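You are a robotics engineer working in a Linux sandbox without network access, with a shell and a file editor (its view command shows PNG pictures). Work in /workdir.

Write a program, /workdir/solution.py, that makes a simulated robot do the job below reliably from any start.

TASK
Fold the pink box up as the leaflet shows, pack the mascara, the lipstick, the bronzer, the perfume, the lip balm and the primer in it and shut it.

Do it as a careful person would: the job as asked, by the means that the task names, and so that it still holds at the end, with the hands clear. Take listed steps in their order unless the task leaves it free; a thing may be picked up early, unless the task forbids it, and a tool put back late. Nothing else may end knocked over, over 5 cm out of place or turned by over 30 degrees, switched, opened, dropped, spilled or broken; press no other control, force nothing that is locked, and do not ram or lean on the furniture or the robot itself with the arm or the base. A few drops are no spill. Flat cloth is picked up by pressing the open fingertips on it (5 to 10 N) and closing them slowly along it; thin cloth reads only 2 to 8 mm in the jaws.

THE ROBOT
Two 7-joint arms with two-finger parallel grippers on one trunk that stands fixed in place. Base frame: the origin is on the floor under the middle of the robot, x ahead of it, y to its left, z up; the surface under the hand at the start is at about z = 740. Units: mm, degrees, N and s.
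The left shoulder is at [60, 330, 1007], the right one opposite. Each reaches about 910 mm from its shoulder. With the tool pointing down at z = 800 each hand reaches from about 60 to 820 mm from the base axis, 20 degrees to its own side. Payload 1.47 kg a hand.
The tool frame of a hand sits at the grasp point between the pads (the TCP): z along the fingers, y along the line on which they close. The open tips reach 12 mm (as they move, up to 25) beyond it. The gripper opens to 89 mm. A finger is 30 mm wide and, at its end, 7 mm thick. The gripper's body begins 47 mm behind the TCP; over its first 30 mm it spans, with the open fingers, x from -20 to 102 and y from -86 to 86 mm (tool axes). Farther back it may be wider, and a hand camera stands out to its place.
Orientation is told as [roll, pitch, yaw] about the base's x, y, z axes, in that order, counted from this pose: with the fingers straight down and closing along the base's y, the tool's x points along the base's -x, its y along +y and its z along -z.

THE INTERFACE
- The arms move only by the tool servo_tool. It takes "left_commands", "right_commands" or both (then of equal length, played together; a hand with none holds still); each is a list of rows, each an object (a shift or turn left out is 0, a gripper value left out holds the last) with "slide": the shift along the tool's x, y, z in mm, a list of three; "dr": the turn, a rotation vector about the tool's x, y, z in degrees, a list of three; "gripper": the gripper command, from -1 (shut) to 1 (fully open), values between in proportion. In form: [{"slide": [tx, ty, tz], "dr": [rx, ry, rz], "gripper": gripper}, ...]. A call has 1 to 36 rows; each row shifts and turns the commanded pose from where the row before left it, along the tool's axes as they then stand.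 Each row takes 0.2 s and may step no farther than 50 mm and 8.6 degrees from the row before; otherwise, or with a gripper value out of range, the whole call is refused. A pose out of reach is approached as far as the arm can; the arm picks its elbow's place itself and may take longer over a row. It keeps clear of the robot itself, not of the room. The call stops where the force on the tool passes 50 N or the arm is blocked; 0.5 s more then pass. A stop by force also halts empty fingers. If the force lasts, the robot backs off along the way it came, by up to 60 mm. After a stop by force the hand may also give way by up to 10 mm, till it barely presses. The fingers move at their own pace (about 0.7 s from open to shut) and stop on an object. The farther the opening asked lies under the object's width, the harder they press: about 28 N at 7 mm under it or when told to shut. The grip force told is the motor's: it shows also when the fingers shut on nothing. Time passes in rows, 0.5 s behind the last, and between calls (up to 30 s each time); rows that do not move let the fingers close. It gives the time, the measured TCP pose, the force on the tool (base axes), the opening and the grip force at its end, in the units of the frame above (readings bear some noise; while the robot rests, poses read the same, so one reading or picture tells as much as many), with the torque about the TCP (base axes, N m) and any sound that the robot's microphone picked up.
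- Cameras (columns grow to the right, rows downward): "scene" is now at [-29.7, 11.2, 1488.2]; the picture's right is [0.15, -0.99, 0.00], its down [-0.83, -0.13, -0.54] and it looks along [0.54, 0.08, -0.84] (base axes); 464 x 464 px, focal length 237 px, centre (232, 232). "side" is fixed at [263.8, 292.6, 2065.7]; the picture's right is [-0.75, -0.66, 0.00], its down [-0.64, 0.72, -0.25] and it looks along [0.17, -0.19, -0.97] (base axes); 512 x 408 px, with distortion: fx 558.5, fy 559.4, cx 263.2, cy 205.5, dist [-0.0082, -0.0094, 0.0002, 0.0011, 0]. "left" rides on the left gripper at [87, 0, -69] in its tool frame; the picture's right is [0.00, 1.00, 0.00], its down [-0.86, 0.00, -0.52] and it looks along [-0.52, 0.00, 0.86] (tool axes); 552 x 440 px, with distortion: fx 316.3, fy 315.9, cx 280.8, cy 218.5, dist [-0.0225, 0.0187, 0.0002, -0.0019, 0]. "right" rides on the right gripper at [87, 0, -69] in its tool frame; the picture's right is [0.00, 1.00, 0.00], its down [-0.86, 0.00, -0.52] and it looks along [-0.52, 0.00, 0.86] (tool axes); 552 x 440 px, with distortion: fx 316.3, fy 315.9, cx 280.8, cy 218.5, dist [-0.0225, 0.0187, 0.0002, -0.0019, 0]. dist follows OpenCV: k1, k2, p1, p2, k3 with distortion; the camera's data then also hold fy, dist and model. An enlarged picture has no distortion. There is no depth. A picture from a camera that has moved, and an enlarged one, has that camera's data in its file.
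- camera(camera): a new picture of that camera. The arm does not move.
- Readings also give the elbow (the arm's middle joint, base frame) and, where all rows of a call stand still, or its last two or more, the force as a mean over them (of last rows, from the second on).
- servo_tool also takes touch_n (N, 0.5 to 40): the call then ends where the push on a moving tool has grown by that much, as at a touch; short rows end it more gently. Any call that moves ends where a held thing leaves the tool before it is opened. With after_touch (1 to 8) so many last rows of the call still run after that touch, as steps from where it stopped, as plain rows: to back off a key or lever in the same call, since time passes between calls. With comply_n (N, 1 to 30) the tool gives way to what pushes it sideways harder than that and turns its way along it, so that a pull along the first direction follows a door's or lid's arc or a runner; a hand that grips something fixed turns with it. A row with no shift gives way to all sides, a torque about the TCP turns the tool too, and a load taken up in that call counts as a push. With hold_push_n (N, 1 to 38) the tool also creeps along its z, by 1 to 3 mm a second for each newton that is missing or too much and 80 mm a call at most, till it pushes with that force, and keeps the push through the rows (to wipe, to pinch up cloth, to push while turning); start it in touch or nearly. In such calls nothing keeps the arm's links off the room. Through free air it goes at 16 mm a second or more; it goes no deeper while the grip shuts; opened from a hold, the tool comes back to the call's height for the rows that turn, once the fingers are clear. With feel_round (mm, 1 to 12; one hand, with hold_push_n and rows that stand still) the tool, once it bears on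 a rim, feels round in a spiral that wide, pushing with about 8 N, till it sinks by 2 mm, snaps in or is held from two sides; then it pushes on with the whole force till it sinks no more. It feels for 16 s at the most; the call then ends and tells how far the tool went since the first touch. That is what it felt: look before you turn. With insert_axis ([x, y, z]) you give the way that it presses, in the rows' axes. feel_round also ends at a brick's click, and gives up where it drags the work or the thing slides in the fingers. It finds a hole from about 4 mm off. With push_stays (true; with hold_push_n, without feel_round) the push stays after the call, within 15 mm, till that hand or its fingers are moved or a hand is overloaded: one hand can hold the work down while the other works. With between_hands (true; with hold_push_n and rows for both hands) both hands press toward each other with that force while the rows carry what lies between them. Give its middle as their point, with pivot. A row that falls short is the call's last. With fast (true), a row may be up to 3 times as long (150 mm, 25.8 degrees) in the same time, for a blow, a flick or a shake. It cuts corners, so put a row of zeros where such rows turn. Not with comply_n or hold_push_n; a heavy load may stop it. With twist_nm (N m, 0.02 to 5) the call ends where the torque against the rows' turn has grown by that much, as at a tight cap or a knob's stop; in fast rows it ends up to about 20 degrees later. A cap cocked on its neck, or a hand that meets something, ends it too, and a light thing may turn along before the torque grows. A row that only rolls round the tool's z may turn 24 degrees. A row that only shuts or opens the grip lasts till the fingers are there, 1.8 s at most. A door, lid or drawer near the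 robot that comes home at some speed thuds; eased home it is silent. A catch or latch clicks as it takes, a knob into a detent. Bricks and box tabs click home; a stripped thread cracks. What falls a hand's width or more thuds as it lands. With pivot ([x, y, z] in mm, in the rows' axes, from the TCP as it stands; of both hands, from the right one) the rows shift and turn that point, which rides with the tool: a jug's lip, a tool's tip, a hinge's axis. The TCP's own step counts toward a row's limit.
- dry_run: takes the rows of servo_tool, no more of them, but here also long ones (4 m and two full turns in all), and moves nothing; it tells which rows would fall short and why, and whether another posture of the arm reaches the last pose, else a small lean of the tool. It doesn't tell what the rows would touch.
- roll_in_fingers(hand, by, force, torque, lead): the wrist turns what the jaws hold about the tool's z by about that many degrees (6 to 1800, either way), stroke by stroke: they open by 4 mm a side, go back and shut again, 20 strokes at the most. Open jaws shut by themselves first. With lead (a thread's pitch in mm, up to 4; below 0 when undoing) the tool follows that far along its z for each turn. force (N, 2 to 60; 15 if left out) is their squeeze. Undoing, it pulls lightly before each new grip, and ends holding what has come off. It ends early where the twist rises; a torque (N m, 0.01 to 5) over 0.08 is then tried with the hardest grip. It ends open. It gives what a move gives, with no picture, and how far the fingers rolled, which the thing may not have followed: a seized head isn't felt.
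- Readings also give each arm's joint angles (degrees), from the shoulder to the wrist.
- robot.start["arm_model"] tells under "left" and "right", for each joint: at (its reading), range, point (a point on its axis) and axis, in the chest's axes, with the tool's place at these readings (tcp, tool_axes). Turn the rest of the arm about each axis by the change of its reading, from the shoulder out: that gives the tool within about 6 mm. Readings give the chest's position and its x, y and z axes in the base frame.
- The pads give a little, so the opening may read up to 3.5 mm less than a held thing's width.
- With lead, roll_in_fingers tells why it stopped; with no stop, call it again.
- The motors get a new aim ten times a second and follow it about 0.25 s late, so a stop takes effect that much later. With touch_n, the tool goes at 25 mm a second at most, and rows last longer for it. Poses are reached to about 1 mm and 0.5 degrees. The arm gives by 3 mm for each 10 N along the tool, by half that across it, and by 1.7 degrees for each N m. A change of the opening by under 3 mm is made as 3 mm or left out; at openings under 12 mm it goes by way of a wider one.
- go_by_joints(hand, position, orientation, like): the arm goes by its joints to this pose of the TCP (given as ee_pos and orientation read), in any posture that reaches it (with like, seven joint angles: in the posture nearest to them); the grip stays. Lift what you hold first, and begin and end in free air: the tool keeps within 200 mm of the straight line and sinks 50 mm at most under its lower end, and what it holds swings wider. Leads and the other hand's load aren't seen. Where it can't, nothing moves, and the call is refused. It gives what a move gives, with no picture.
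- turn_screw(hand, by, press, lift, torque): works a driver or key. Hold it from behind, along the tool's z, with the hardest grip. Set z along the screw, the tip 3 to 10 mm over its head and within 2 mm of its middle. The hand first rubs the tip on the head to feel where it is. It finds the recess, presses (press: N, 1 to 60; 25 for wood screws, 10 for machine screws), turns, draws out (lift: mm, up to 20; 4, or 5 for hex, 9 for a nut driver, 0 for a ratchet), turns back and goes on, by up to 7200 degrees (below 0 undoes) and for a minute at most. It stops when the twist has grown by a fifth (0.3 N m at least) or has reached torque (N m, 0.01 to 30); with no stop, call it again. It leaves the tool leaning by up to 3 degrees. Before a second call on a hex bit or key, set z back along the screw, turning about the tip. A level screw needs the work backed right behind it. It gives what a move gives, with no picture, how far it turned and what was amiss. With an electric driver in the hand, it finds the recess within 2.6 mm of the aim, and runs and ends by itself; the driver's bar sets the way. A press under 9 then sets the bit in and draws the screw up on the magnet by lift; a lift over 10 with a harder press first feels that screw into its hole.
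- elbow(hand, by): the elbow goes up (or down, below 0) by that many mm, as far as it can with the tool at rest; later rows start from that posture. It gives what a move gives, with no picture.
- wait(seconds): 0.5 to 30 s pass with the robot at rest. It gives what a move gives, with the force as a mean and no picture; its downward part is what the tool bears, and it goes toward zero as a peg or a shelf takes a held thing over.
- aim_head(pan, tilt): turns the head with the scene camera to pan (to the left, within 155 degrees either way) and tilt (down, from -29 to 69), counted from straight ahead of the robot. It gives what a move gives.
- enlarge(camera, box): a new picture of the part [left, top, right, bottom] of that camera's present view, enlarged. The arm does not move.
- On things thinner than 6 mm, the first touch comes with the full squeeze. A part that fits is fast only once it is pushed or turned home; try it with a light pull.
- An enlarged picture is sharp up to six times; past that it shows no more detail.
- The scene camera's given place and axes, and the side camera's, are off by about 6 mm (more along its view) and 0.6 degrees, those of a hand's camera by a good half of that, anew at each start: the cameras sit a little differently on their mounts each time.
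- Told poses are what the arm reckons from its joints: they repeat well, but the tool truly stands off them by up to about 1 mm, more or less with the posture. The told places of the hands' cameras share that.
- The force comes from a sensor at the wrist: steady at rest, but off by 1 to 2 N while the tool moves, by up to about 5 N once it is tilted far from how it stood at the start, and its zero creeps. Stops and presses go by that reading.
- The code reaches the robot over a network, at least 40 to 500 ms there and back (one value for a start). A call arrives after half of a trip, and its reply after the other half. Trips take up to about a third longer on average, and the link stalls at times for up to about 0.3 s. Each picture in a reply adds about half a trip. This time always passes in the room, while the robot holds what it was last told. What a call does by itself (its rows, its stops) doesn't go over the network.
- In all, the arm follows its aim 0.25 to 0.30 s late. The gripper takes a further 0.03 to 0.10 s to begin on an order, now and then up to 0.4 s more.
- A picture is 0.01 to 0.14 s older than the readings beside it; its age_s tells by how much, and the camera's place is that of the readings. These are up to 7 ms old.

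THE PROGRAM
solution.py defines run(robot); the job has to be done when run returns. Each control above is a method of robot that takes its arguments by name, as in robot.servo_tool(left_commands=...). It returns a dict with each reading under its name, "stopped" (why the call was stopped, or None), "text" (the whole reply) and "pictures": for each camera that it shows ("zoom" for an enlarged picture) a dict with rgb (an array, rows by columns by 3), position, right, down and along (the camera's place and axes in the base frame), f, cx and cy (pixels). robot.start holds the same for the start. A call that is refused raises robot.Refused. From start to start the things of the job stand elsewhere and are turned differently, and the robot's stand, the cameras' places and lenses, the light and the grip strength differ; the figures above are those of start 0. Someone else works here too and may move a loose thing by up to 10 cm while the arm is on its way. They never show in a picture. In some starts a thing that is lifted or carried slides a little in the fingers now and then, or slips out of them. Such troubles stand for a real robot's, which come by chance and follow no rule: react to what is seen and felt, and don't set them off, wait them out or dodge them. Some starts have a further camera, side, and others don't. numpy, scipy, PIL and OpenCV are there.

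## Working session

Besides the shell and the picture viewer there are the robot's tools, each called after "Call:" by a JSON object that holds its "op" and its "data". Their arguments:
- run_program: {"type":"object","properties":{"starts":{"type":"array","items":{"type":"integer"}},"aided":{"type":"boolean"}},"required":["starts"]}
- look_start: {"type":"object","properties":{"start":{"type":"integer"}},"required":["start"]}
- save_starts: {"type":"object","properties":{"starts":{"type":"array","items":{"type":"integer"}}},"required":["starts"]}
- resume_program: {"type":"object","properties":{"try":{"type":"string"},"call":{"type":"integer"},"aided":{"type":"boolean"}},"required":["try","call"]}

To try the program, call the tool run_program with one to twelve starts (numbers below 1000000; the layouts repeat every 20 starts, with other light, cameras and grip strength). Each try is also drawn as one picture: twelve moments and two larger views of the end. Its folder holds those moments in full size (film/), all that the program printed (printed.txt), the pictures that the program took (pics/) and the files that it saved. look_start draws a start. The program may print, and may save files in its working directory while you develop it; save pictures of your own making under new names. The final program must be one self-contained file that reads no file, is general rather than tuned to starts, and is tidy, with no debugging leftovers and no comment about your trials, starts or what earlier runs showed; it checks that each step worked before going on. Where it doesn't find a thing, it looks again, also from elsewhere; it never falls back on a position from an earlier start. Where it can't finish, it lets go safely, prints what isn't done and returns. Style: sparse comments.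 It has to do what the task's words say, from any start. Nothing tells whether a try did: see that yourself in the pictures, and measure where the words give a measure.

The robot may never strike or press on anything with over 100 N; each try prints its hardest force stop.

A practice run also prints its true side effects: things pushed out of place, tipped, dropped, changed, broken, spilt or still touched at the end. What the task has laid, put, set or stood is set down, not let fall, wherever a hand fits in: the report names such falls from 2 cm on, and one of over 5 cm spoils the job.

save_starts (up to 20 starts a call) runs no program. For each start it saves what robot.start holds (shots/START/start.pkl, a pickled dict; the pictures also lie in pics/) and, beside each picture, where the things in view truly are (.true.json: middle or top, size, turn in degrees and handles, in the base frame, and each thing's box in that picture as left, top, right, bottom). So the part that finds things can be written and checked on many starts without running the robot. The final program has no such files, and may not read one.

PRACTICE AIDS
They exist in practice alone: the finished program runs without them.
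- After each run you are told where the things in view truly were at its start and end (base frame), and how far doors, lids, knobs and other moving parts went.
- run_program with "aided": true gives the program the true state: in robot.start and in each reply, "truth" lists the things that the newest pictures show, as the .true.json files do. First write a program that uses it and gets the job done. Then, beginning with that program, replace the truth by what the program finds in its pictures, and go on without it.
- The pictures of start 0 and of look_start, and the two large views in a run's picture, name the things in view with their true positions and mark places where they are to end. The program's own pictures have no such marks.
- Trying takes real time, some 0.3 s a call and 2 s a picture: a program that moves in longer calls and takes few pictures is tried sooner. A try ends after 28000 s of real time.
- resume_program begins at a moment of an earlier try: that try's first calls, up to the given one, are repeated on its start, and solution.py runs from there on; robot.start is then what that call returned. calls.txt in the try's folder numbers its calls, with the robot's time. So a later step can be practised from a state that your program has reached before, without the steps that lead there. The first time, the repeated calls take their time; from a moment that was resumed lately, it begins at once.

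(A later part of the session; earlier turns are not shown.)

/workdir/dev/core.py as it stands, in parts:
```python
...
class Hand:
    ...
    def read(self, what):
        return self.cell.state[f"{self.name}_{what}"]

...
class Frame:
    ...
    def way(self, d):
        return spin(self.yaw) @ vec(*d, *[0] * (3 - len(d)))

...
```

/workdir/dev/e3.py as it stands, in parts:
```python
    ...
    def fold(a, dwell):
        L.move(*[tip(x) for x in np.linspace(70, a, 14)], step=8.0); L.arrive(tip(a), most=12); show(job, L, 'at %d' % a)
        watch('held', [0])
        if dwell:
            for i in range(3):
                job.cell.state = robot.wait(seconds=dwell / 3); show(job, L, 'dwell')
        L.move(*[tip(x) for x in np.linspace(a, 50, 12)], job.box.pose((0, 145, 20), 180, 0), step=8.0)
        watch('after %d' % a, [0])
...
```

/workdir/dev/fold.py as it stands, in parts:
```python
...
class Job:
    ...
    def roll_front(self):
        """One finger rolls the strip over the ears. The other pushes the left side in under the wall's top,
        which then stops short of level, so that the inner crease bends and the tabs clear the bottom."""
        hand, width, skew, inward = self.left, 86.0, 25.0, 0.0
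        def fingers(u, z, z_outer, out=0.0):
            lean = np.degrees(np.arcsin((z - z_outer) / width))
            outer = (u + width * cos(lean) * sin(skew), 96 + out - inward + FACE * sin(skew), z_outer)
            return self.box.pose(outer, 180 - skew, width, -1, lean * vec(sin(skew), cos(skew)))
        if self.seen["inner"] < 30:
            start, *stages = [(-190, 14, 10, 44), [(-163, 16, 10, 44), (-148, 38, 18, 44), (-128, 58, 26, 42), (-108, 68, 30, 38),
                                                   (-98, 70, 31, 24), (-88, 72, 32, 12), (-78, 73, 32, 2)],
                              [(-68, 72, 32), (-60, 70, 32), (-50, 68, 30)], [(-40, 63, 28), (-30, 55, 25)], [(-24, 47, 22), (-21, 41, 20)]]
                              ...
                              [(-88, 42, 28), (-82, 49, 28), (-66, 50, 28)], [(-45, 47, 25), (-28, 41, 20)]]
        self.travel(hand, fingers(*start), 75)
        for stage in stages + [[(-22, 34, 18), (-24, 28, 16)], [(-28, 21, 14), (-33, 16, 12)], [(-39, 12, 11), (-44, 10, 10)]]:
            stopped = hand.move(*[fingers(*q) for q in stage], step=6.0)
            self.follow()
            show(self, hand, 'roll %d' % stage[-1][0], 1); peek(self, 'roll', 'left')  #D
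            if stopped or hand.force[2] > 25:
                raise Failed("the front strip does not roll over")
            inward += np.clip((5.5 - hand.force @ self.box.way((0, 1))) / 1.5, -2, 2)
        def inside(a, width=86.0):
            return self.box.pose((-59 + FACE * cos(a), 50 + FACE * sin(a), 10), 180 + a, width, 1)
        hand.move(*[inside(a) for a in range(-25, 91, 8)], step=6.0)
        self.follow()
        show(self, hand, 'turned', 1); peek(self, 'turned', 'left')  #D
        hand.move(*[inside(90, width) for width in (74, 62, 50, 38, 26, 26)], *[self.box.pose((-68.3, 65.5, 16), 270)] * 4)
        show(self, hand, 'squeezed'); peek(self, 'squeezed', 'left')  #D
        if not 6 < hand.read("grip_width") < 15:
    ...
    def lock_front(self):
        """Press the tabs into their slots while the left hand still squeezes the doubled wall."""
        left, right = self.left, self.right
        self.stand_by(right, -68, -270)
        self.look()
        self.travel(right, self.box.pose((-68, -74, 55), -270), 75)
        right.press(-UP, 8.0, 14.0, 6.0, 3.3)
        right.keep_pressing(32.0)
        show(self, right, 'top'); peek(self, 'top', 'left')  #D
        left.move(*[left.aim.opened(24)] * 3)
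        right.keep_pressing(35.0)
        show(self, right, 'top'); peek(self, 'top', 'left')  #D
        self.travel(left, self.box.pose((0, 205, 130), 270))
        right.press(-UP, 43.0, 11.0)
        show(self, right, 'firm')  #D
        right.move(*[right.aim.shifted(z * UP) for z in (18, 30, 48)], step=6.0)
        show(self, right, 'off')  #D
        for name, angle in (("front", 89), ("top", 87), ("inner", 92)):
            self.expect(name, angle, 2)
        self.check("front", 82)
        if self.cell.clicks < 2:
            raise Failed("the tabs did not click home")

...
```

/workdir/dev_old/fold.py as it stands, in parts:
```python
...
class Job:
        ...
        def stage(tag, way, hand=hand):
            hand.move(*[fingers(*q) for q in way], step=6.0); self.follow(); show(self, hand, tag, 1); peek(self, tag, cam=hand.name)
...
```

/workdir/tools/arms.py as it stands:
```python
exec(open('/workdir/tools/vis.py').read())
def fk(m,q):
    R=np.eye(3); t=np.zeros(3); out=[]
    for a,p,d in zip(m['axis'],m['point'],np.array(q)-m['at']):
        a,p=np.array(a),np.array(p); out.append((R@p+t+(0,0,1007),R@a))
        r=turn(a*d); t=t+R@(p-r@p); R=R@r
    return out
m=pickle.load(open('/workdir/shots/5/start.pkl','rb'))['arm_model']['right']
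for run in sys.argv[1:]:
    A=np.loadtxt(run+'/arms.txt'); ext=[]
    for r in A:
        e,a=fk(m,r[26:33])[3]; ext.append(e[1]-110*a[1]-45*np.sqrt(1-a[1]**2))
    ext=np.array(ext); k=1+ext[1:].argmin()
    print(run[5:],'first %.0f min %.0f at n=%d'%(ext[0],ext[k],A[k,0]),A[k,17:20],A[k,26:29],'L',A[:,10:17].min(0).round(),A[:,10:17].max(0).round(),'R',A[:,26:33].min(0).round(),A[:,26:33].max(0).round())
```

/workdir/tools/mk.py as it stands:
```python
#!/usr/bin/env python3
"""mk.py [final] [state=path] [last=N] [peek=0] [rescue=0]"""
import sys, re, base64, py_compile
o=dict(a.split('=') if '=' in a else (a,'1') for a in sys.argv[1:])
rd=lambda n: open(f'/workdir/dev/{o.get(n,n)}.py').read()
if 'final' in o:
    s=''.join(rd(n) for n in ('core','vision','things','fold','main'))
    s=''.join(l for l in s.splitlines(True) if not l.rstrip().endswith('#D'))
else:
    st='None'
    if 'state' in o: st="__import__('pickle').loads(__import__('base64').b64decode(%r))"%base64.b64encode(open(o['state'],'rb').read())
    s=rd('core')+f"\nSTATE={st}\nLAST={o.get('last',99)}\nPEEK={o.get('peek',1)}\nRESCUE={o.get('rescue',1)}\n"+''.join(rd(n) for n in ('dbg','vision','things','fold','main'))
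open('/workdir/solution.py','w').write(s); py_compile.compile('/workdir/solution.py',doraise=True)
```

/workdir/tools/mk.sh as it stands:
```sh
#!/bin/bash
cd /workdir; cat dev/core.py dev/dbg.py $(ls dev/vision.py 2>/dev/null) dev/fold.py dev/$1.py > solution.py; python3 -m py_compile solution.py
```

```bash
cd /workdir && cp final_v2.py solution.py && for r in runs/080_start*; do echo == $r; grep -E 'FAILED|BAD|WON|#|firm|  off|squeezed' $r/log.txt | grep -v "heard" | grep -v "(left hand): the held thing" | cut -c1-200; done; echo; sed -n '/STEP 9/,/STEP 10/p' runs/080_start2213/log.txt | cut -c1-130; python3 tools/arms.py runs/080_start* | cut -c1-45
```

```text
== runs/080_start2010
    squeezed l [-72.5  67.7  13.8] F [ 3.4  0.5 -3.7] w 9.5
    firm r [-66.1 -74.1  45. ] F [-4.6 -6.7 43.8] w 0.0
    off r [-71.5 -80.9  64. ] F [ 0.   0.  -0.1] w 0.0
== runs/080_start2111
    squeezed l [-71.   66.3  14.4] F [ 3.1  0.5 -3.6] w 9.7
    firm r [-66.8 -73.7  44.6] F [-3.3 -5.7 43.3] w 0.0
    off r [-72.2 -81.4  62.8] F [ 0.1 -0.1 -0.1] w 0.0
== runs/080_start2213
    squeezed l [-71.3  67.1  13.6] F [-0.8  3.3  0.9] w 17.6
FAILED the doubled wall does not close up n=155
      rivals [0, 0, 0]>[0, 0, 0]:1443 [12, 18, 1]>[12, 18, 1]:1430 [35, 25, 3]>[35, 25, 3]:1547 [48, 45, 20]>[61, 42, 20]:1544 [50, 50, 58]>[61, 46, 58]:1543 [90, 73, 107]>[89, 72, 107]:1745 WON
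    firm r [-64.4 -71.2  45. ] F [-3.7 -5.4 42.3] w 0.0
    off r [-70.2 -79.2  62.9] F [ 0.2  0.3 -0.3] w 0.0
== runs/080_start2314
    squeezed l [-71.8  67.6  14.4] F [ 1.   2.6 -3.3] w 9.6
    firm r [-65.8 -73.4  44.8] F [-3.5 -5.3 42.9] w 0.0
    off r [-72.2 -80.5  63.3] F [ 0.2 -0.  -0.2] w 0.0
== runs/080_start2415
    squeezed l [-71.8  66.8  14.1] F [ 3.3  1.1 -2.3] w 9.8
    firm r [-65.8 -72.2  44.4] F [-3.7 -5.7 43.1] w 0.0
    off r [-71.4 -80.2  62.3] F [0.5 0.  0.2] w 0.0
== runs/080_start2516
    squeezed l [-71.9  66.8  13.9] F [ 2.2  0.2 -4.3] w 9.9
    firm r [-66.7 -73.9  44.6] F [-2.3 -5.  42.7] w 0.0
    off r [-72.1 -82.2  62.8] F [ 0.3 -0.2 -0.3] w 0.0
== runs/080_start443
    squeezed l [-72.3  67.4  13.3] F [ 1.9  2.1 -2.8] w 9.5
    firm r [-66.3 -73.6  46.2] F [-3.8 -5.5 42.4] w 0.0
    off r [-71.7 -81.2  64.7] F [-0.2  0.1 -0.1] w 0.0
== runs/080_start948
    squeezed l [-72.   67.8  13.9] F [ 1.2  3.  -1.6] w 9.6
    firm r [-66.9 -73.1  45. ] F [-3.6 -4.8 43.3] w 0.0
    off r [-73.2 -80.4  63.3] F [ 0.3  0.1 -0.1] w 0.0
FAILED the lip balm is not in the fingers n=385

STEP 9 the inner wall and its tabs n=142 t=259
    roll -78 l [-77.7  37.7  72.7] F [-1.6  6.   0.3] w 86.0
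    roll -50 l [-56.5  37.5  67.5] F [-7.5  7.4  1.8] w 87.2
    roll -30 l [-32.8  33.2  56.1] F [-6.9  8.3  4.6] w 87.6
   # stopped in row 3 (left hand): the held thing left the tool; the commanded pose is now the measured one
    roll -21 l [-21.2  31.1  43.1] F [-3.4  4.2  7.1] w 87.2
    roll -24 l [-20.4  28.3  32.6] F [ 0.6  3.5 10.8] w 88.3
    roll -33 l [-22.5  27.7  22.9] F [ 6.9  5.7 12.9] w 88.8
    roll -44 l [-33.7  28.4  15.6] F [6.2 6.3 9.1] w 88.3
   # stopped in row 4 (left hand): the held thing left the tool; the commanded pose is now the measured one
    turned l [-48.6  65.3  11.1] F [4.8 1.4 1. ] w 86.0
    squeezed l [-71.3  67.1  13.6] F [-0.8  3.3  0.9] w 17.6
FAILED the doubled wall does not close up n=155
  LOOK n=170 [452.  221.3  -1. ] moved [2.1 0.6 0.7] err [-0.   0.3 -0. ] L1675 stray [0, 0, 0] front=89/? top=72/76 inner=107/? L
      rivals [0, 0, 0]>[0, 0, 0]:1443 [12, 18, 1]>[12, 18, 1]:1430 [35, 25, 3]>[35, 25, 3]:1547 [48, 45, 20]>[61, 42, 20]:1544 [50
  LOOK n=174 [451.6 221.7  -1. ] moved [-0.4  0.5  0.1] err [-0.4  0.7  0. ] L1570 stray [0, 0, 0] top=72/76 inner=107/103 Lside=6
   # heard: click, click
    top r [-64.6 -71.4  45.4] F [-2.  -5.  29.6] w 0.0
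    top r [-64.5 -71.3  45.2] F [-0.9 -1.1 33.5] w 0.0
    firm r [-64.4 -71.2  45. ] F [-3.7 -5.4 42.3] w 0.0
    off r [-70.2 -79.2  62.9] F [ 0.2  0.3 -0.3] w 0.0
  LOOK n=193 [449.  215.9  -0.6] moved [-2.6 -5.8  0.4] err [ 1.  -0.1  0.5] L1254 stray [0, 0, 0] top=87/92 inner=92/87 Lside=63/
      rivals [0, 0, 0]>[0, 0, 0]:914 [12, 18, 1]>[12, 18, 1]:919 [35, 25, 3]>[62, 25, 3]:1083 [48, 45, 20]>[61, 42, 20]:1099 [50, 
STEP 10 drawing the box near n=193 t=349
080_start2010 first -461 min -448 at n=408 [ 
080_start2111 first -475 min -452 at n=372 [ 
080_start2213 first -286 min -440 at n=376 [ 
080_start2314 first -312 min -440 at n=392 [ 
080_start2415 first -477 min -461 at n=326 [ 
080_start2516 first -478 min -469 at n=333 [ 
080_start443 first -467 min -434 at n=396 [ 3
080_start948 first -476 min -449 at n=403 [ 4
```

```bash
cd /workdir && for r in runs/07[457]_start* runs/080_start*; do echo "$(basename $r | cut -c1-3,10-) $(grep -E 'roll -(50|30|21|24)|turned|squeezed' $r/log.txt | sed -E 's/[][]/ /g' | awk '$1=="roll"{printf "v%.1f F%.1f/%.1f | ", $5, $9, $10} $1=="turned"{printf "u%.0f ", $3} $1=="squeezed"{printf "w%s", $NF}')"; done
```

```text
07410 v34.7 F6.9/1.9 | v32.6 F6.1/3.5 | v29.5 F7.9/9.0 | v28.5 F4.3/8.8 | u-58 w9.7
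07412 v34.7 F5.9/2.3 | v31.8 F6.0/3.9 | v28.8 F6.0/8.4 | v26.4 F5.6/10.8 | u-56 w9.6
07413 v34.5 F6.7/2.5 | v32.3 F5.4/3.5 | v29.2 F5.8/8.4 | v27.2 F5.8/10.5 | u-56 w9.5
07415 v35.4 F7.3/2.0 | v32.7 F5.6/3.8 | v29.8 F5.2/9.1 | v27.1 F5.3/10.7 | u-54 w9.4
07417 v36.1 F7.7/2.3 | v33.5 F5.6/3.6 | v30.4 F6.5/8.9 | v28.6 F5.1/9.9 | u-56 w9.8
07419 v35.4 F8.0/2.6 | v33.5 F6.0/3.8 | v30.6 F6.1/9.2 | v29.3 F4.6/10.4 | u-56 w9.6
0745 v35.5 F7.0/2.6 | v33.5 F6.4/4.2 | v30.8 F6.0/8.8 | v28.1 F5.8/11.1 | u-56 w9.6
0749 v36.7 F6.6/2.6 | v33.9 F5.4/4.0 | v31.2 F7.6/8.6 | v29.1 F5.6/10.9 | u-55 w9.6
07530 v33.5 F5.9/2.5 | v30.7 F5.6/3.5 | v27.4 F7.5/9.3 | v26.3 F5.5/9.7 | u-56 w9.6
07531 v36.0 F6.7/2.2 | v33.8 F4.8/2.7 | v29.5 F7.3/10.5 | v28.6 F4.8/11.4 | u-54 w9.4
07533 v36.6 F6.6/2.6 | v33.7 F4.8/3.3 | v31.4 F8.5/11.7 | v29.7 F5.0/10.4 | u-56 w9.6
07534 v36.3 F6.5/1.5 | v32.6 F6.2/3.7 | v29.5 F6.1/10.2 | v27.5 F4.7/10.4 | u-54 w9.5
07535 v35.5 F6.7/1.9 | v32.7 F5.1/4.5 | v30.2 F7.6/8.9 | v28.9 F6.0/8.1 | u-56 w9.6
07536 v34.9 F6.5/1.5 | v31.9 F5.3/3.9 | v28.9 F6.9/9.1 | v27.3 F4.6/8.5 | u-58 w9.5
07537 v36.6 F7.1/2.6 | v34.1 F5.8/1.6 | v31.2 F6.2/10.3 | v29.0 F4.7/10.4 | u-54 w9.5
07538 v37.5 F7.3/2.5 | v34.3 F5.2/3.3 | v31.1 F5.2/9.0 | v29.0 F4.9/10.9 | u-54 w9.6
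0771259 v34.2 F6.0/3.7 | v31.4 F5.6/4.4 | v28.8 F6.8/7.4 | v26.9 F5.4/7.9 | u-57 w9.6
077342 v35.2 F7.1/2.8 | v33.7 F4.7/3.6 | v30.0 F6.8/9.3 | v28.3 F5.0/9.6 | u-56 w9.5
077443 v35.5 F7.2/2.3 | v32.7 F7.0/4.7 | v30.3 F6.4/8.6 | v28.6 F4.4/9.6 | u-56 w9.5
077645 v35.8 F6.9/2.0 | v33.9 F5.1/3.9 | v30.3 F6.9/9.7 | v28.5 F3.7/10.0 | u-55 w9.6
077746 v36.9 F8.1/2.6 | v35.5 F5.4/2.9 | v32.0 F7.2/9.3 | v30.1 F5.2/9.7 | u-53 w9.8
077948 v35.7 F8.0/2.8 | v33.1 F6.0/3.6 | v29.9 F6.9/9.5 | v28.5 F4.3/9.7 | u-55 w9.6
0802010 v35.1 F6.9/2.3 | v32.7 F5.7/4.4 | v29.9 F6.9/9.4 | v28.5 F5.3/10.7 | u-57 w9.5
0802111 v35.5 F6.9/1.9 | v33.3 F5.0/3.0 | v30.1 F7.5/8.5 | v28.3 F4.5/9.8 | u-56 w9.7
0802213 v37.5 F7.4/1.8 | v33.2 F8.3/4.6 | v31.1 F4.2/7.1 | v28.3 F3.5/10.8 | u-49 w17.6
0802314 v34.9 F7.7/2.9 | v32.9 F3.6/2.1 | v29.1 F7.8/9.9 | v28.1 F5.1/10.4 | u-56 w9.6
0802415 v35.3 F7.1/1.8 | v32.4 F6.6/2.8 | v29.8 F5.7/8.7 | v28.2 F4.9/9.9 | u-56 w9.8
0802516 v35.3 F6.6/2.7 | v33.7 F7.1/4.3 | v30.6 F6.2/10.6 | v28.9 F5.2/10.7 | u-55 w9.9
080443 v35.6 F7.4/3.1 | v33.3 F5.7/3.8 | v30.5 F6.8/8.2 | v28.9 F4.8/9.9 | u-56 w9.5
080948 v34.7 F2.9/3.8 | v31.7 F9.2/3.6 | v29.4 F7.5/10.2 | v27.5 F5.5/11.4 | u-54 w9.6
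```

```bash
cd /workdir && python3 - <<'E'
p='dev/fold.py'; s=open(p).read()
a='''        for name, angle in (("front", 89), ("top", 87), ("inner", 92)):
'''
b='''        for name, angle in (("front", 89), ("top", 89), ("inner", 90), ("left side", 89)):
'''
assert a in s; s=s.replace(a,b)
open(p,'w').write(s)
t=s.replace("hand, width, skew, inward = self.left, 86.0, 25.0, 0.0","hand, width, skew, inward = self.left, 86.0, 25.0, -7.0")
t=t.replace("inward += np.clip((5.5 - hand.force @ self.box.way((0, 1))) / 1.5, -2, 2)","inward += np.clip((5.5 - hand.force @ self.box.way((0, 1))) / 1.5, -2, 2) * (stage[-1][1] < 56)")
assert t!=s
open('dev/fold_y.py','w').write(t)
E
python3 tools/mk.py fold=fold_y peek=0 rescue=0 last=9
```

```text
(no output)
```

Call:
{"op": "run_program", "data": {"starts": [3001,3104,3207,3309,3417], "aided": true}}

```text
start 3001: the program ran to its end; ended at 326 s after 185 calls; force stops 0; side effects: none; picture: runs/081_start3001/film.png
truly, at the start (base frame, mm): pink box middle [435.0, 164.0, 741.0], turned -92.0 degrees; mascara middle [497.0, -62.0, 757.0], turned -90.0 degrees; pink box inside top [436.0, 164.0, 743.0], turned -92.0 degrees; lipstick middle [573.0, -50.0, 758.0], turned -90.0 degrees; bronzer middle [407.0, -35.0, 757.0], turned -90.0 degrees; perfume middle [572.0, -144.0, 761.0], turned -90.0 degrees; lip balm middle [474.0, -156.0, 758.0], turned -90.0 degrees; primer middle [404.0, -131.0, 760.0], turned -90.0 degrees; pink box right side middle [429.0, 41.0, 741.0], turned to 0.0 degrees (shut 90.0, open 0.0); pink box back wall middle [528.0, 160.0, 741.0], turned to -0.0 degrees (shut 90.0, open 0.0); pink box right back ear middle [522.0, 38.0, 741.0], turned to 0.0 degrees (shut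 90.0, open 0.0); pink box front wall middle [341.0, 168.0, 741.0], turned to -0.0 degrees (shut 90.0, open 0.0); pink box right front ear middle [334.0, 45.0, 741.0], turned to -0.0 degrees (shut 90.0, open 0.0); pink box wall top middle [317.0, 169.0, 741.0], turned to -0.0 degrees (shut 90.0, open 0.0); pink box inner wall middle [292.0, 170.0, 741.0], turned to 0.0 degrees (shut 90.0, open 0.0); pink box left side middle [440.0, 287.0, 741.0], turned to 0.0 degrees (shut 90.0, open 0.0)
truly, at the end (base frame, mm): pink box middle [444.0, 219.0, 742.0], turned -90.0 degrees; mascara middle [497.0, -62.0, 757.0], turned -90.0 degrees; pink box inside top [446.0, 219.0, 743.0], turned -90.0 degrees; lipstick middle [573.0, -50.0, 758.0], turned -90.0 degrees; bronzer middle [407.0, -35.0, 757.0], turned -90.0 degrees; perfume middle [572.0, -144.0, 761.0], turned -90.0 degrees; lip balm middle [474.0, -156.0, 758.0], turned -90.0 degrees; primer middle [404.0, -131.0, 760.0], turned -90.0 degrees; pink box right front ear middle [376.0, 145.0, 763.0], turned to 89.5 degrees (shut 90.0, open 0.0); pink box wall top middle [376.0, 219.0, 784.0], turned to 91.2 degrees (shut 90.0, open 0.0); pink box inner wall middle [379.0, 219.0, 763.0], turned to 87.9 degrees (shut 90.0, open 0.0); pink box front wall middle [372.0, 219.0, 763.0], turned to 89.3 degrees (shut 90.0, open 0.0); pink box right side middle [444.0, 118.0, 763.0], turned to 89.4 degrees (shut 90.0, open 0.0); pink box right back ear middle [513.0, 142.0, 763.0], turned to 89.1 degrees (shut 90.0, open 0.0); pink box left front ear middle [375.0, 294.0, 763.0], turned to 89.5 degrees (shut 90.0, open 0.0); pink box left side middle [444.0, 321.0, 763.0], turned to 89.4 degrees (shut 90.0, open 0.0)
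truly, parts that move: pink box right side turns from 90 (shut) to 0 (open) degrees: 0 at the start, 0 to 141.8 on the way, 89.4 at the end; pink box back wall turns from 90 (shut) to 0 (open) degrees: -0 at the start, -0 to -0 on the way, 0 at the end; pink box right back ear turns from 90 (shut) to 0 (open) degrees: 0 at the start, -13.9 to 172 on the way, 89.1 at the end; pink box front wall turns from 90 (shut) to 0 (open) degrees: -0 at the start, -0 to 90.7 on the way, 89.3 at the end; pink box right front ear turns from 90 (shut) to 0 (open) degrees: -0 at the start, -14 to 172 on the way, 89.5 at the end; pink box wall top turns from 90 (shut) to 0 (open) degrees: -0 at the start, -0 to 97.7 on the way, 91.2 at the end; pink box inner wall turns from 90 (shut) to 0 (open) degrees: 0 at the start, -1.5 to 108.8 on the way, 87.9 at the end; pink box left side turns from 90 (shut) to 0 (open) degrees: 0 at the start, 0 to 140.4 on the way, 89.4 at the end

start 3104: the program ran to its end; ended at 335 s after 179 calls; force stops 0; side effects: none; picture: runs/081_start3104/film.png
truly, at the start (base frame, mm): pink box middle [521.0, 94.0, 741.0], turned -107.0 degrees; mascara middle [497.0, -135.0, 757.0], turned -95.0 degrees; pink box inside top [523.0, 93.0, 743.0], turned -107.0 degrees; lipstick middle [573.0, -130.0, 758.0], turned -95.0 degrees; bronzer middle [409.0, -101.0, 757.0], turned -95.0 degrees; perfume middle [565.0, -224.0, 761.0], turned -95.0 degrees; lip balm middle [466.0, -227.0, 758.0], turned -95.0 degrees; primer middle [399.0, -196.0, 760.0], turned -95.0 degrees; pink box front wall middle [432.0, 121.0, 741.0], turned to -0.0 degrees (shut 90.0, open 0.0); pink box wall top middle [408.0, 128.0, 741.0], turned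 to -0.0 degrees (shut 90.0, open 0.0); pink box inner wall middle [385.0, 135.0, 741.0], turned to 0.0 degrees (shut 90.0, open 0.0); pink box right front ear middle [394.0, 4.0, 741.0], turned to -0.0 degrees (shut 90.0, open 0.0); pink box left front ear middle [466.0, 239.0, 741.0], turned to -0.0 degrees (shut 90.0, open 0.0); pink box right side middle [485.0, -24.0, 741.0], turned to 0.0 degrees (shut 90.0, open 0.0); pink box left side middle [558.0, 211.0, 741.0], turned to 0.0 degrees (shut 90.0, open 0.0); pink box back wall middle [611.0, 66.0, 741.0], turned to -0.0 degrees (shut 90.0, open 0.0)
truly, at the end (base frame, mm): pink box middle [444.0, 221.0, 742.0], turned -90.0 degrees; mascara middle [497.0, -135.0, 757.0], turned -95.0 degrees; pink box inside top [445.0, 221.0, 743.0], turned -90.0 degrees; lipstick middle [573.0, -130.0, 758.0], turned -95.0 degrees; bronzer middle [409.0, -101.0, 757.0], turned -95.0 degrees; perfume middle [565.0, -224.0, 761.0], turned -95.0 degrees; lip balm middle [466.0, -227.0, 758.0], turned -95.0 degrees; primer middle [399.0, -196.0, 760.0], turned -95.0 degrees; pink box right front ear middle [376.0, 146.0, 763.0], turned to 89.5 degrees (shut 90.0, open 0.0); pink box wall top middle [375.0, 221.0, 784.0], turned to 92.4 degrees (shut 90.0, open 0.0); pink box right side middle [444.0, 119.0, 763.0], turned to 89.5 degrees (shut 90.0, open 0.0); pink box inner wall middle [379.0, 221.0, 763.0], turned to 86.6 degrees (shut 90.0, open 0.0); pink box front wall middle [372.0, 221.0, 763.0], turned to 89.3 degrees (shut 90.0, open 0.0); pink box right back ear middle [512.0, 144.0, 763.0], turned to 89.7 degrees (shut 90.0, open 0.0); pink box left front ear middle [375.0, 295.0, 763.0], turned to 89.5 degrees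 (shut 90.0, open 0.0); pink box left side middle [443.0, 323.0, 763.0], turned to 89.5 degrees (shut 90.0, open 0.0)
truly, parts that move: pink box front wall turns from 90 (shut) to 0 (open) degrees: -0 at the start, -0 to 90.7 on the way, 89.3 at the end; pink box wall top turns from 90 (shut) to 0 (open) degrees: -0 at the start, -3.9 to 98.4 on the way, 92.4 at the end; pink box inner wall turns from 90 (shut) to 0 (open) degrees: 0 at the start, -5 to 109 on the way, 86.6 at the end; pink box right front ear turns from 90 (shut) to 0 (open) degrees: -0 at the start, -11.5 to 172 on the way, 89.5 at the end; pink box left front ear turns from 90 (shut) to 0 (open) degrees: -0 at the start, -9 to 172 on the way, 89.5 at the end; pink box right side turns from 90 (shut) to 0 (open) degrees: 0 at the start, 0 to 140.5 on the way, 89.5 at the end; pink box left side turns from 90 (shut) to 0 (open) degrees: 0 at the start, 0 to 139.3 on the way, 89.5 at the end; pink box back wall turns from 90 (shut) to 0 (open) degrees: -0 at the start, -0 to 0.1 on the way, 0 at the end

start 3207: the program ran to its end; ended at 308 s after 185 calls; force stops 0; side effects: none; picture: runs/081_start3207/film.png
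truly, at the start (base frame, mm): pink box middle [481.0, 167.0, 741.0], turned -92.0 degrees; mascara middle [446.0, -47.0, 757.0], turned -92.0 degrees; pink box inside top [483.0, 167.0, 743.0], turned -92.0 degrees; lipstick middle [522.0, -37.0, 758.0], turned -92.0 degrees; bronzer middle [356.0, -18.0, 757.0], turned -92.0 degrees; perfume middle [519.0, -131.0, 761.0], turned -92.0 degrees; lip balm middle [421.0, -140.0, 758.0], turned -92.0 degrees; primer middle [352.0, -114.0, 760.0], turned -92.0 degrees; small work board middle [433.0, -76.0, 744.0], turned -92.0 degrees; pink box front wall middle [388.0, 171.0, 741.0], turned to -0.0 degrees (shut 90.0, open 0.0); pink box wall top middle [363.0, 172.0, 741.0], turned to -0.0 degrees (shut 90.0, open 0.0); pink box inner wall middle [339.0, 173.0, 741.0], turned to 0.0 degrees (shut 90.0, open 0.0); pink box right side middle [476.0, 44.0, 741.0], turned to 0.0 degrees (shut 90.0, open 0.0); pink box right front ear middle [381.0, 48.0, 741.0], turned to -0.0 degrees (shut 90.0, open 0.0); pink box left side middle [486.0, 290.0, 741.0], turned to 0.0 degrees (shut 90.0, open 0.0); pink box left front ear middle [390.0, 294.0, 741.0], turned to -0.0 degrees (shut 90.0, open 0.0)
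truly, at the end (base frame, mm): pink box middle [449.0, 217.0, 742.0], turned -89.0 degrees; mascara middle [446.0, -47.0, 757.0], turned -92.0 degrees; pink box inside top [450.0, 217.0, 743.0], turned -89.0 degrees; lipstick middle [522.0, -37.0, 758.0], turned -92.0 degrees; bronzer middle [356.0, -18.0, 757.0], turned -92.0 degrees; perfume middle [519.0, -131.0, 761.0], turned -92.0 degrees; lip balm middle [421.0, -140.0, 758.0], turned -92.0 degrees; primer middle [352.0, -114.0, 760.0], turned -92.0 degrees; pink box right front ear middle [382.0, 141.0, 763.0], turned to 89.5 degrees (shut 90.0, open 0.0); pink box wall top middle [380.0, 215.0, 784.0], turned to 92.3 degrees (shut 90.0, open 0.0); pink box front wall middle [377.0, 215.0, 763.0], turned to 89.3 degrees (shut 90.0, open 0.0); pink box inner wall middle [384.0, 215.0, 763.0], turned to 86.7 degrees (shut 90.0, open 0.0); pink box right side middle [451.0, 115.0, 763.0], turned to 90.0 degrees (shut 90.0, open 0.0); pink box right back ear middle [519.0, 141.0, 763.0], turned to 88.8 degrees (shut 90.0, open 0.0); pink box left front ear middle [378.0, 290.0, 763.0], turned to 89.5 degrees (shut 90.0, open 0.0); pink box left side middle [446.0, 318.0, 763.0], turned to 89.5 degrees (shut 90.0, open 0.0)
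truly, parts that move: pink box front wall turns from 90 (shut) to 0 (open) degrees: -0 at the start, -0 to 90.7 on the way, 89.3 at the end; pink box wall top turns from 90 (shut) to 0 (open) degrees: -0 at the start, -0 to 97.7 on the way, 92.3 at the end; pink box inner wall turns from 90 (shut) to 0 (open) degrees: 0 at the start, -1.1 to 109 on the way, 86.7 at the end; pink box right side turns from 90 (shut) to 0 (open) degrees: 0 at the start, 0 to 141.1 on the way, 90 at the end; pink box right front ear turns from 90 (shut) to 0 (open) degrees: -0 at the start, -12.7 to 172 on the way, 89.5 at the end; pink box left side turns from 90 (shut) to 0 (open) degrees: 0 at the start, 0 to 140.6 on the way, 89.5 at the end; pink box left front ear turns from 90 (shut) to 0 (open) degrees: -0 at the start, -11.6 to 172 on the way, 89.5 at the end; pink box back wall turns from 90 (shut) to 0 (open) degrees: -0 at the start, -0 to -0 on the way, -0 at the end

start 3309: the program ran to its end; ended at 333 s after 177 calls; force stops 0; side effects: none; picture: runs/081_start3309/film.png
truly, at the start (base frame, mm): pink box middle [542.0, 125.0, 741.0], turned -102.0 degrees; mascara middle [477.0, -179.0, 757.0], turned 93.0 degrees; pink box inside top [544.0, 124.0, 743.0], turned -102.0 degrees; lipstick middle [401.0, -195.0, 758.0], turned 93.0 degrees; bronzer middle [568.0, -201.0, 757.0], turned 93.0 degrees; perfume middle [397.0, -101.0, 761.0], turned 93.0 degrees; lip balm middle [494.0, -84.0, 758.0], turned 93.0 degrees; primer middle [565.0, -105.0, 760.0], turned 93.0 degrees; pink box front wall middle [451.0, 144.0, 741.0], turned to -0.0 degrees (shut 90.0, open 0.0); pink box wall top middle [426.0, 149.0, 741.0], turned to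 -0.0 degrees (shut 90.0, open 0.0); pink box inner wall middle [403.0, 155.0, 741.0], turned to 0.0 degrees (shut 90.0, open 0.0); pink box right front ear middle [423.0, 24.0, 741.0], turned to -0.0 degrees (shut 90.0, open 0.0); pink box right side middle [516.0, 4.0, 741.0], turned to 0.0 degrees (shut 90.0, open 0.0); small work board middle [487.0, -149.0, 744.0], turned 93.0 degrees; pink box left front ear middle [475.0, 265.0, 741.0], turned to -0.0 degrees (shut 90.0, open 0.0); pink box back wall middle [633.0, 105.0, 741.0], turned to -0.0 degrees (shut 90.0, open 0.0)
truly, at the end (base frame, mm): pink box middle [445.0, 218.0, 742.0], turned -88.0 degrees; mascara middle [477.0, -179.0, 757.0], turned 93.0 degrees; pink box inside top [447.0, 218.0, 743.0], turned -88.0 degrees; lipstick middle [401.0, -195.0, 758.0], turned 93.0 degrees; bronzer middle [568.0, -201.0, 757.0], turned 93.0 degrees; perfume middle [397.0, -101.0, 761.0], turned 93.0 degrees; lip balm middle [494.0, -84.0, 758.0], turned 93.0 degrees; primer middle [565.0, -105.0, 760.0], turned 93.0 degrees; pink box right front ear middle [379.0, 141.0, 763.0], turned to 89.5 degrees (shut 90.0, open 0.0); pink box wall top middle [376.0, 215.0, 785.0], turned to 90.5 degrees (shut 90.0, open 0.0); pink box inner wall middle [380.0, 215.0, 763.0], turned to 88.5 degrees (shut 90.0, open 0.0); pink box front wall middle [373.0, 215.0, 763.0], turned to 89.3 degrees (shut 90.0, open 0.0); pink box right side middle [449.0, 116.0, 763.0], turned to 89.7 degrees (shut 90.0, open 0.0); pink box right back ear middle [516.0, 143.0, 763.0], turned to 89.6 degrees (shut 90.0, open 0.0); pink box left front ear middle [374.0, 290.0, 763.0], turned to 89.5 degrees (shut 90.0, open 0.0); pink box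 left side middle [441.0, 319.0, 763.0], turned to 89.3 degrees (shut 90.0, open 0.0)
truly, parts that move: pink box front wall turns from 90 (shut) to 0 (open) degrees: -0 at the start, -0 to 91 on the way, 89.3 at the end; pink box wall top turns from 90 (shut) to 0 (open) degrees: -0 at the start, -4.3 to 98.2 on the way, 90.5 at the end; pink box inner wall turns from 90 (shut) to 0 (open) degrees: 0 at the start, -5.6 to 109 on the way, 88.5 at the end; pink box right front ear turns from 90 (shut) to 0 (open) degrees: -0 at the start, -15 to 172 on the way, 89.5 at the end; pink box right side turns from 90 (shut) to 0 (open) degrees: 0 at the start, 0 to 142.3 on the way, 89.7 at the end; pink box left front ear turns from 90 (shut) to 0 (open) degrees: -0 at the start, -9.1 to 172 on the way, 89.5 at the end; pink box back wall turns from 90 (shut) to 0 (open) degrees: -0 at the start, -0 to -0 on the way, -0 at the end; pink box left back ear turns from 90 (shut) to 0 (open) degrees: 0 at the start, -9 to 172 on the way, 89.4 at the end

start 3417: the program ran to its end; ended at 320 s after 192 calls; force stops 0; side effects: none; picture: runs/081_start3417/film.png
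truly, at the start (base frame, mm): pink box middle [495.0, 188.0, 741.0], turned -106.0 degrees; mascara middle [480.0, -98.0, 757.0], turned -108.0 degrees; pink box inside top [497.0, 188.0, 743.0], turned -106.0 degrees; lipstick middle [556.0, -110.0, 758.0], turned -108.0 degrees; bronzer middle [402.0, -45.0, 757.0], turned -108.0 degrees; perfume middle [526.0, -200.0, 761.0], turned -108.0 degrees; lip balm middle [430.0, -180.0, 758.0], turned -108.0 degrees; primer middle [371.0, -136.0, 760.0], turned -108.0 degrees; pink box back wall middle [585.0, 163.0, 741.0], turned to -0.0 degrees (shut 90.0, open 0.0); pink box left side middle [528.0, 307.0, 741.0], turned to 0.0 degrees (shut 90.0, open 0.0); pink box left back ear middle [617.0, 282.0, 741.0], turned to 0.0 degrees (shut 90.0, open 0.0); pink box front wall middle [405.0, 213.0, 741.0], turned to -0.0 degrees (shut 90.0, open 0.0); pink box lid middle [670.0, 140.0, 741.0], turned to 0.0 degrees (shut 90.0, open 0.0); pink box right side middle [462.0, 70.0, 741.0], turned to 0.0 degrees (shut 90.0, open 0.0); pink box right back ear middle [552.0, 45.0, 741.0], turned to 0.0 degrees (shut 90.0, open 0.0); pink box wall top middle [381.0, 220.0, 741.0], turned to -0.0 degrees (shut 90.0, open 0.0)
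truly, at the end (base frame, mm): pink box middle [446.0, 216.0, 742.0], turned -91.0 degrees; mascara middle [480.0, -98.0, 757.0], turned -108.0 degrees; pink box inside top [447.0, 216.0, 743.0], turned -91.0 degrees; lipstick middle [556.0, -110.0, 758.0], turned -108.0 degrees; bronzer middle [402.0, -45.0, 757.0], turned -108.0 degrees; perfume middle [526.0, -200.0, 761.0], turned -108.0 degrees; lip balm middle [430.0, -180.0, 758.0], turned -108.0 degrees; primer middle [371.0, -136.0, 760.0], turned -108.0 degrees; pink box right front ear middle [376.0, 142.0, 763.0], turned to 89.5 degrees (shut 90.0, open 0.0); pink box wall top middle [377.0, 216.0, 784.0], turned to 92.7 degrees (shut 90.0, open 0.0); pink box inner wall middle [381.0, 216.0, 763.0], turned to 86.4 degrees (shut 90.0, open 0.0); pink box front wall middle [374.0, 216.0, 763.0], turned to 89.3 degrees (shut 90.0, open 0.0); pink box right side middle [445.0, 114.0, 763.0], turned to 89.6 degrees (shut 90.0, open 0.0); pink box right back ear middle [513.0, 138.0, 763.0], turned to 89.1 degrees (shut 90.0, open 0.0); pink box left front ear middle [378.0, 291.0, 763.0], turned to 89.5 degrees (shut 90.0, open 0.0); pink box left side middle [447.0, 317.0, 763.0], turned to 89.6 degrees (shut 90.0, open 0.0)
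truly, parts that move: pink box back wall turns from 90 (shut) to 0 (open) degrees: -0 at the start, -0 to -0 on the way, -0 at the end; pink box left side turns from 90 (shut) to 0 (open) degrees: 0 at the start, 0 to 140.2 on the way, 89.6 at the end; pink box left back ear turns from 90 (shut) to 0 (open) degrees: 0 at the start, -10.7 to 172 on the way, 88.5 at the end; pink box front wall turns from 90 (shut) to 0 (open) degrees: -0 at the start, -0 to 90.7 on the way, 89.3 at the end; pink box lid turns from 90 (shut) to 0 (open) degrees: 0 at the start, 0 to 0 on the way, 0 at the end; pink box right side turns from 90 (shut) to 0 (open) degrees: 0 at the start, 0 to 141 on the way, 89.6 at the end; pink box right back ear turns from 90 (shut) to 0 (open) degrees: 0 at the start, -12.4 to 172 on the way, 89.1 at the end; pink box wall top turns from 90 (shut) to 0 (open) degrees: -0 at the start, -0 to 98.4 on the way, 92.7 at the end
```

```bash
cd /workdir && python3 tools/mk.py final && cp solution.py final_v3.py && md5sum solution.py final_v2.py && wc -l solution.py && diff final_v2.py final_v3.py; grep -n "#" solution.py | head -60; grep -n "open(\|imwrite\|truth\|pickle\|np.save\|np.load" solution.py
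```

```text
c95bddcf166de2034a53d1221616a7b3  solution.py
b3bf2730f99a95f095f4d2b2e774be57  final_v2.py
1280 solution.py
972c972
<         if not 6 < hand.read("grip_width") < 12.5:
---
>         if not 6 < hand.read("grip_width") < 15:
990,991c990,992
<         right.move(*[right.aim.shifted(z * UP) for z in (12, 18, 30)], step=6.0)
<         for name, angle in (("front", 89), ("top", 87), ("inner", 92)):
---
>         right.press(-UP, 43.0, 11.0)
>         right.move(*[right.aim.shifted(z * UP) for z in (18, 30, 48)], step=6.0)
>         for name, angle in (("front", 89), ("top", 89), ("inner", 90), ("left side", 89)):
605:FACE, PAD = 15.5, 6.5  # half the width and half the thickness of the shut fingertips
622:    # Looking
687:    # Moving and holding
837:    # Folding
1052:    # Packing
1176:    # Shutting
```

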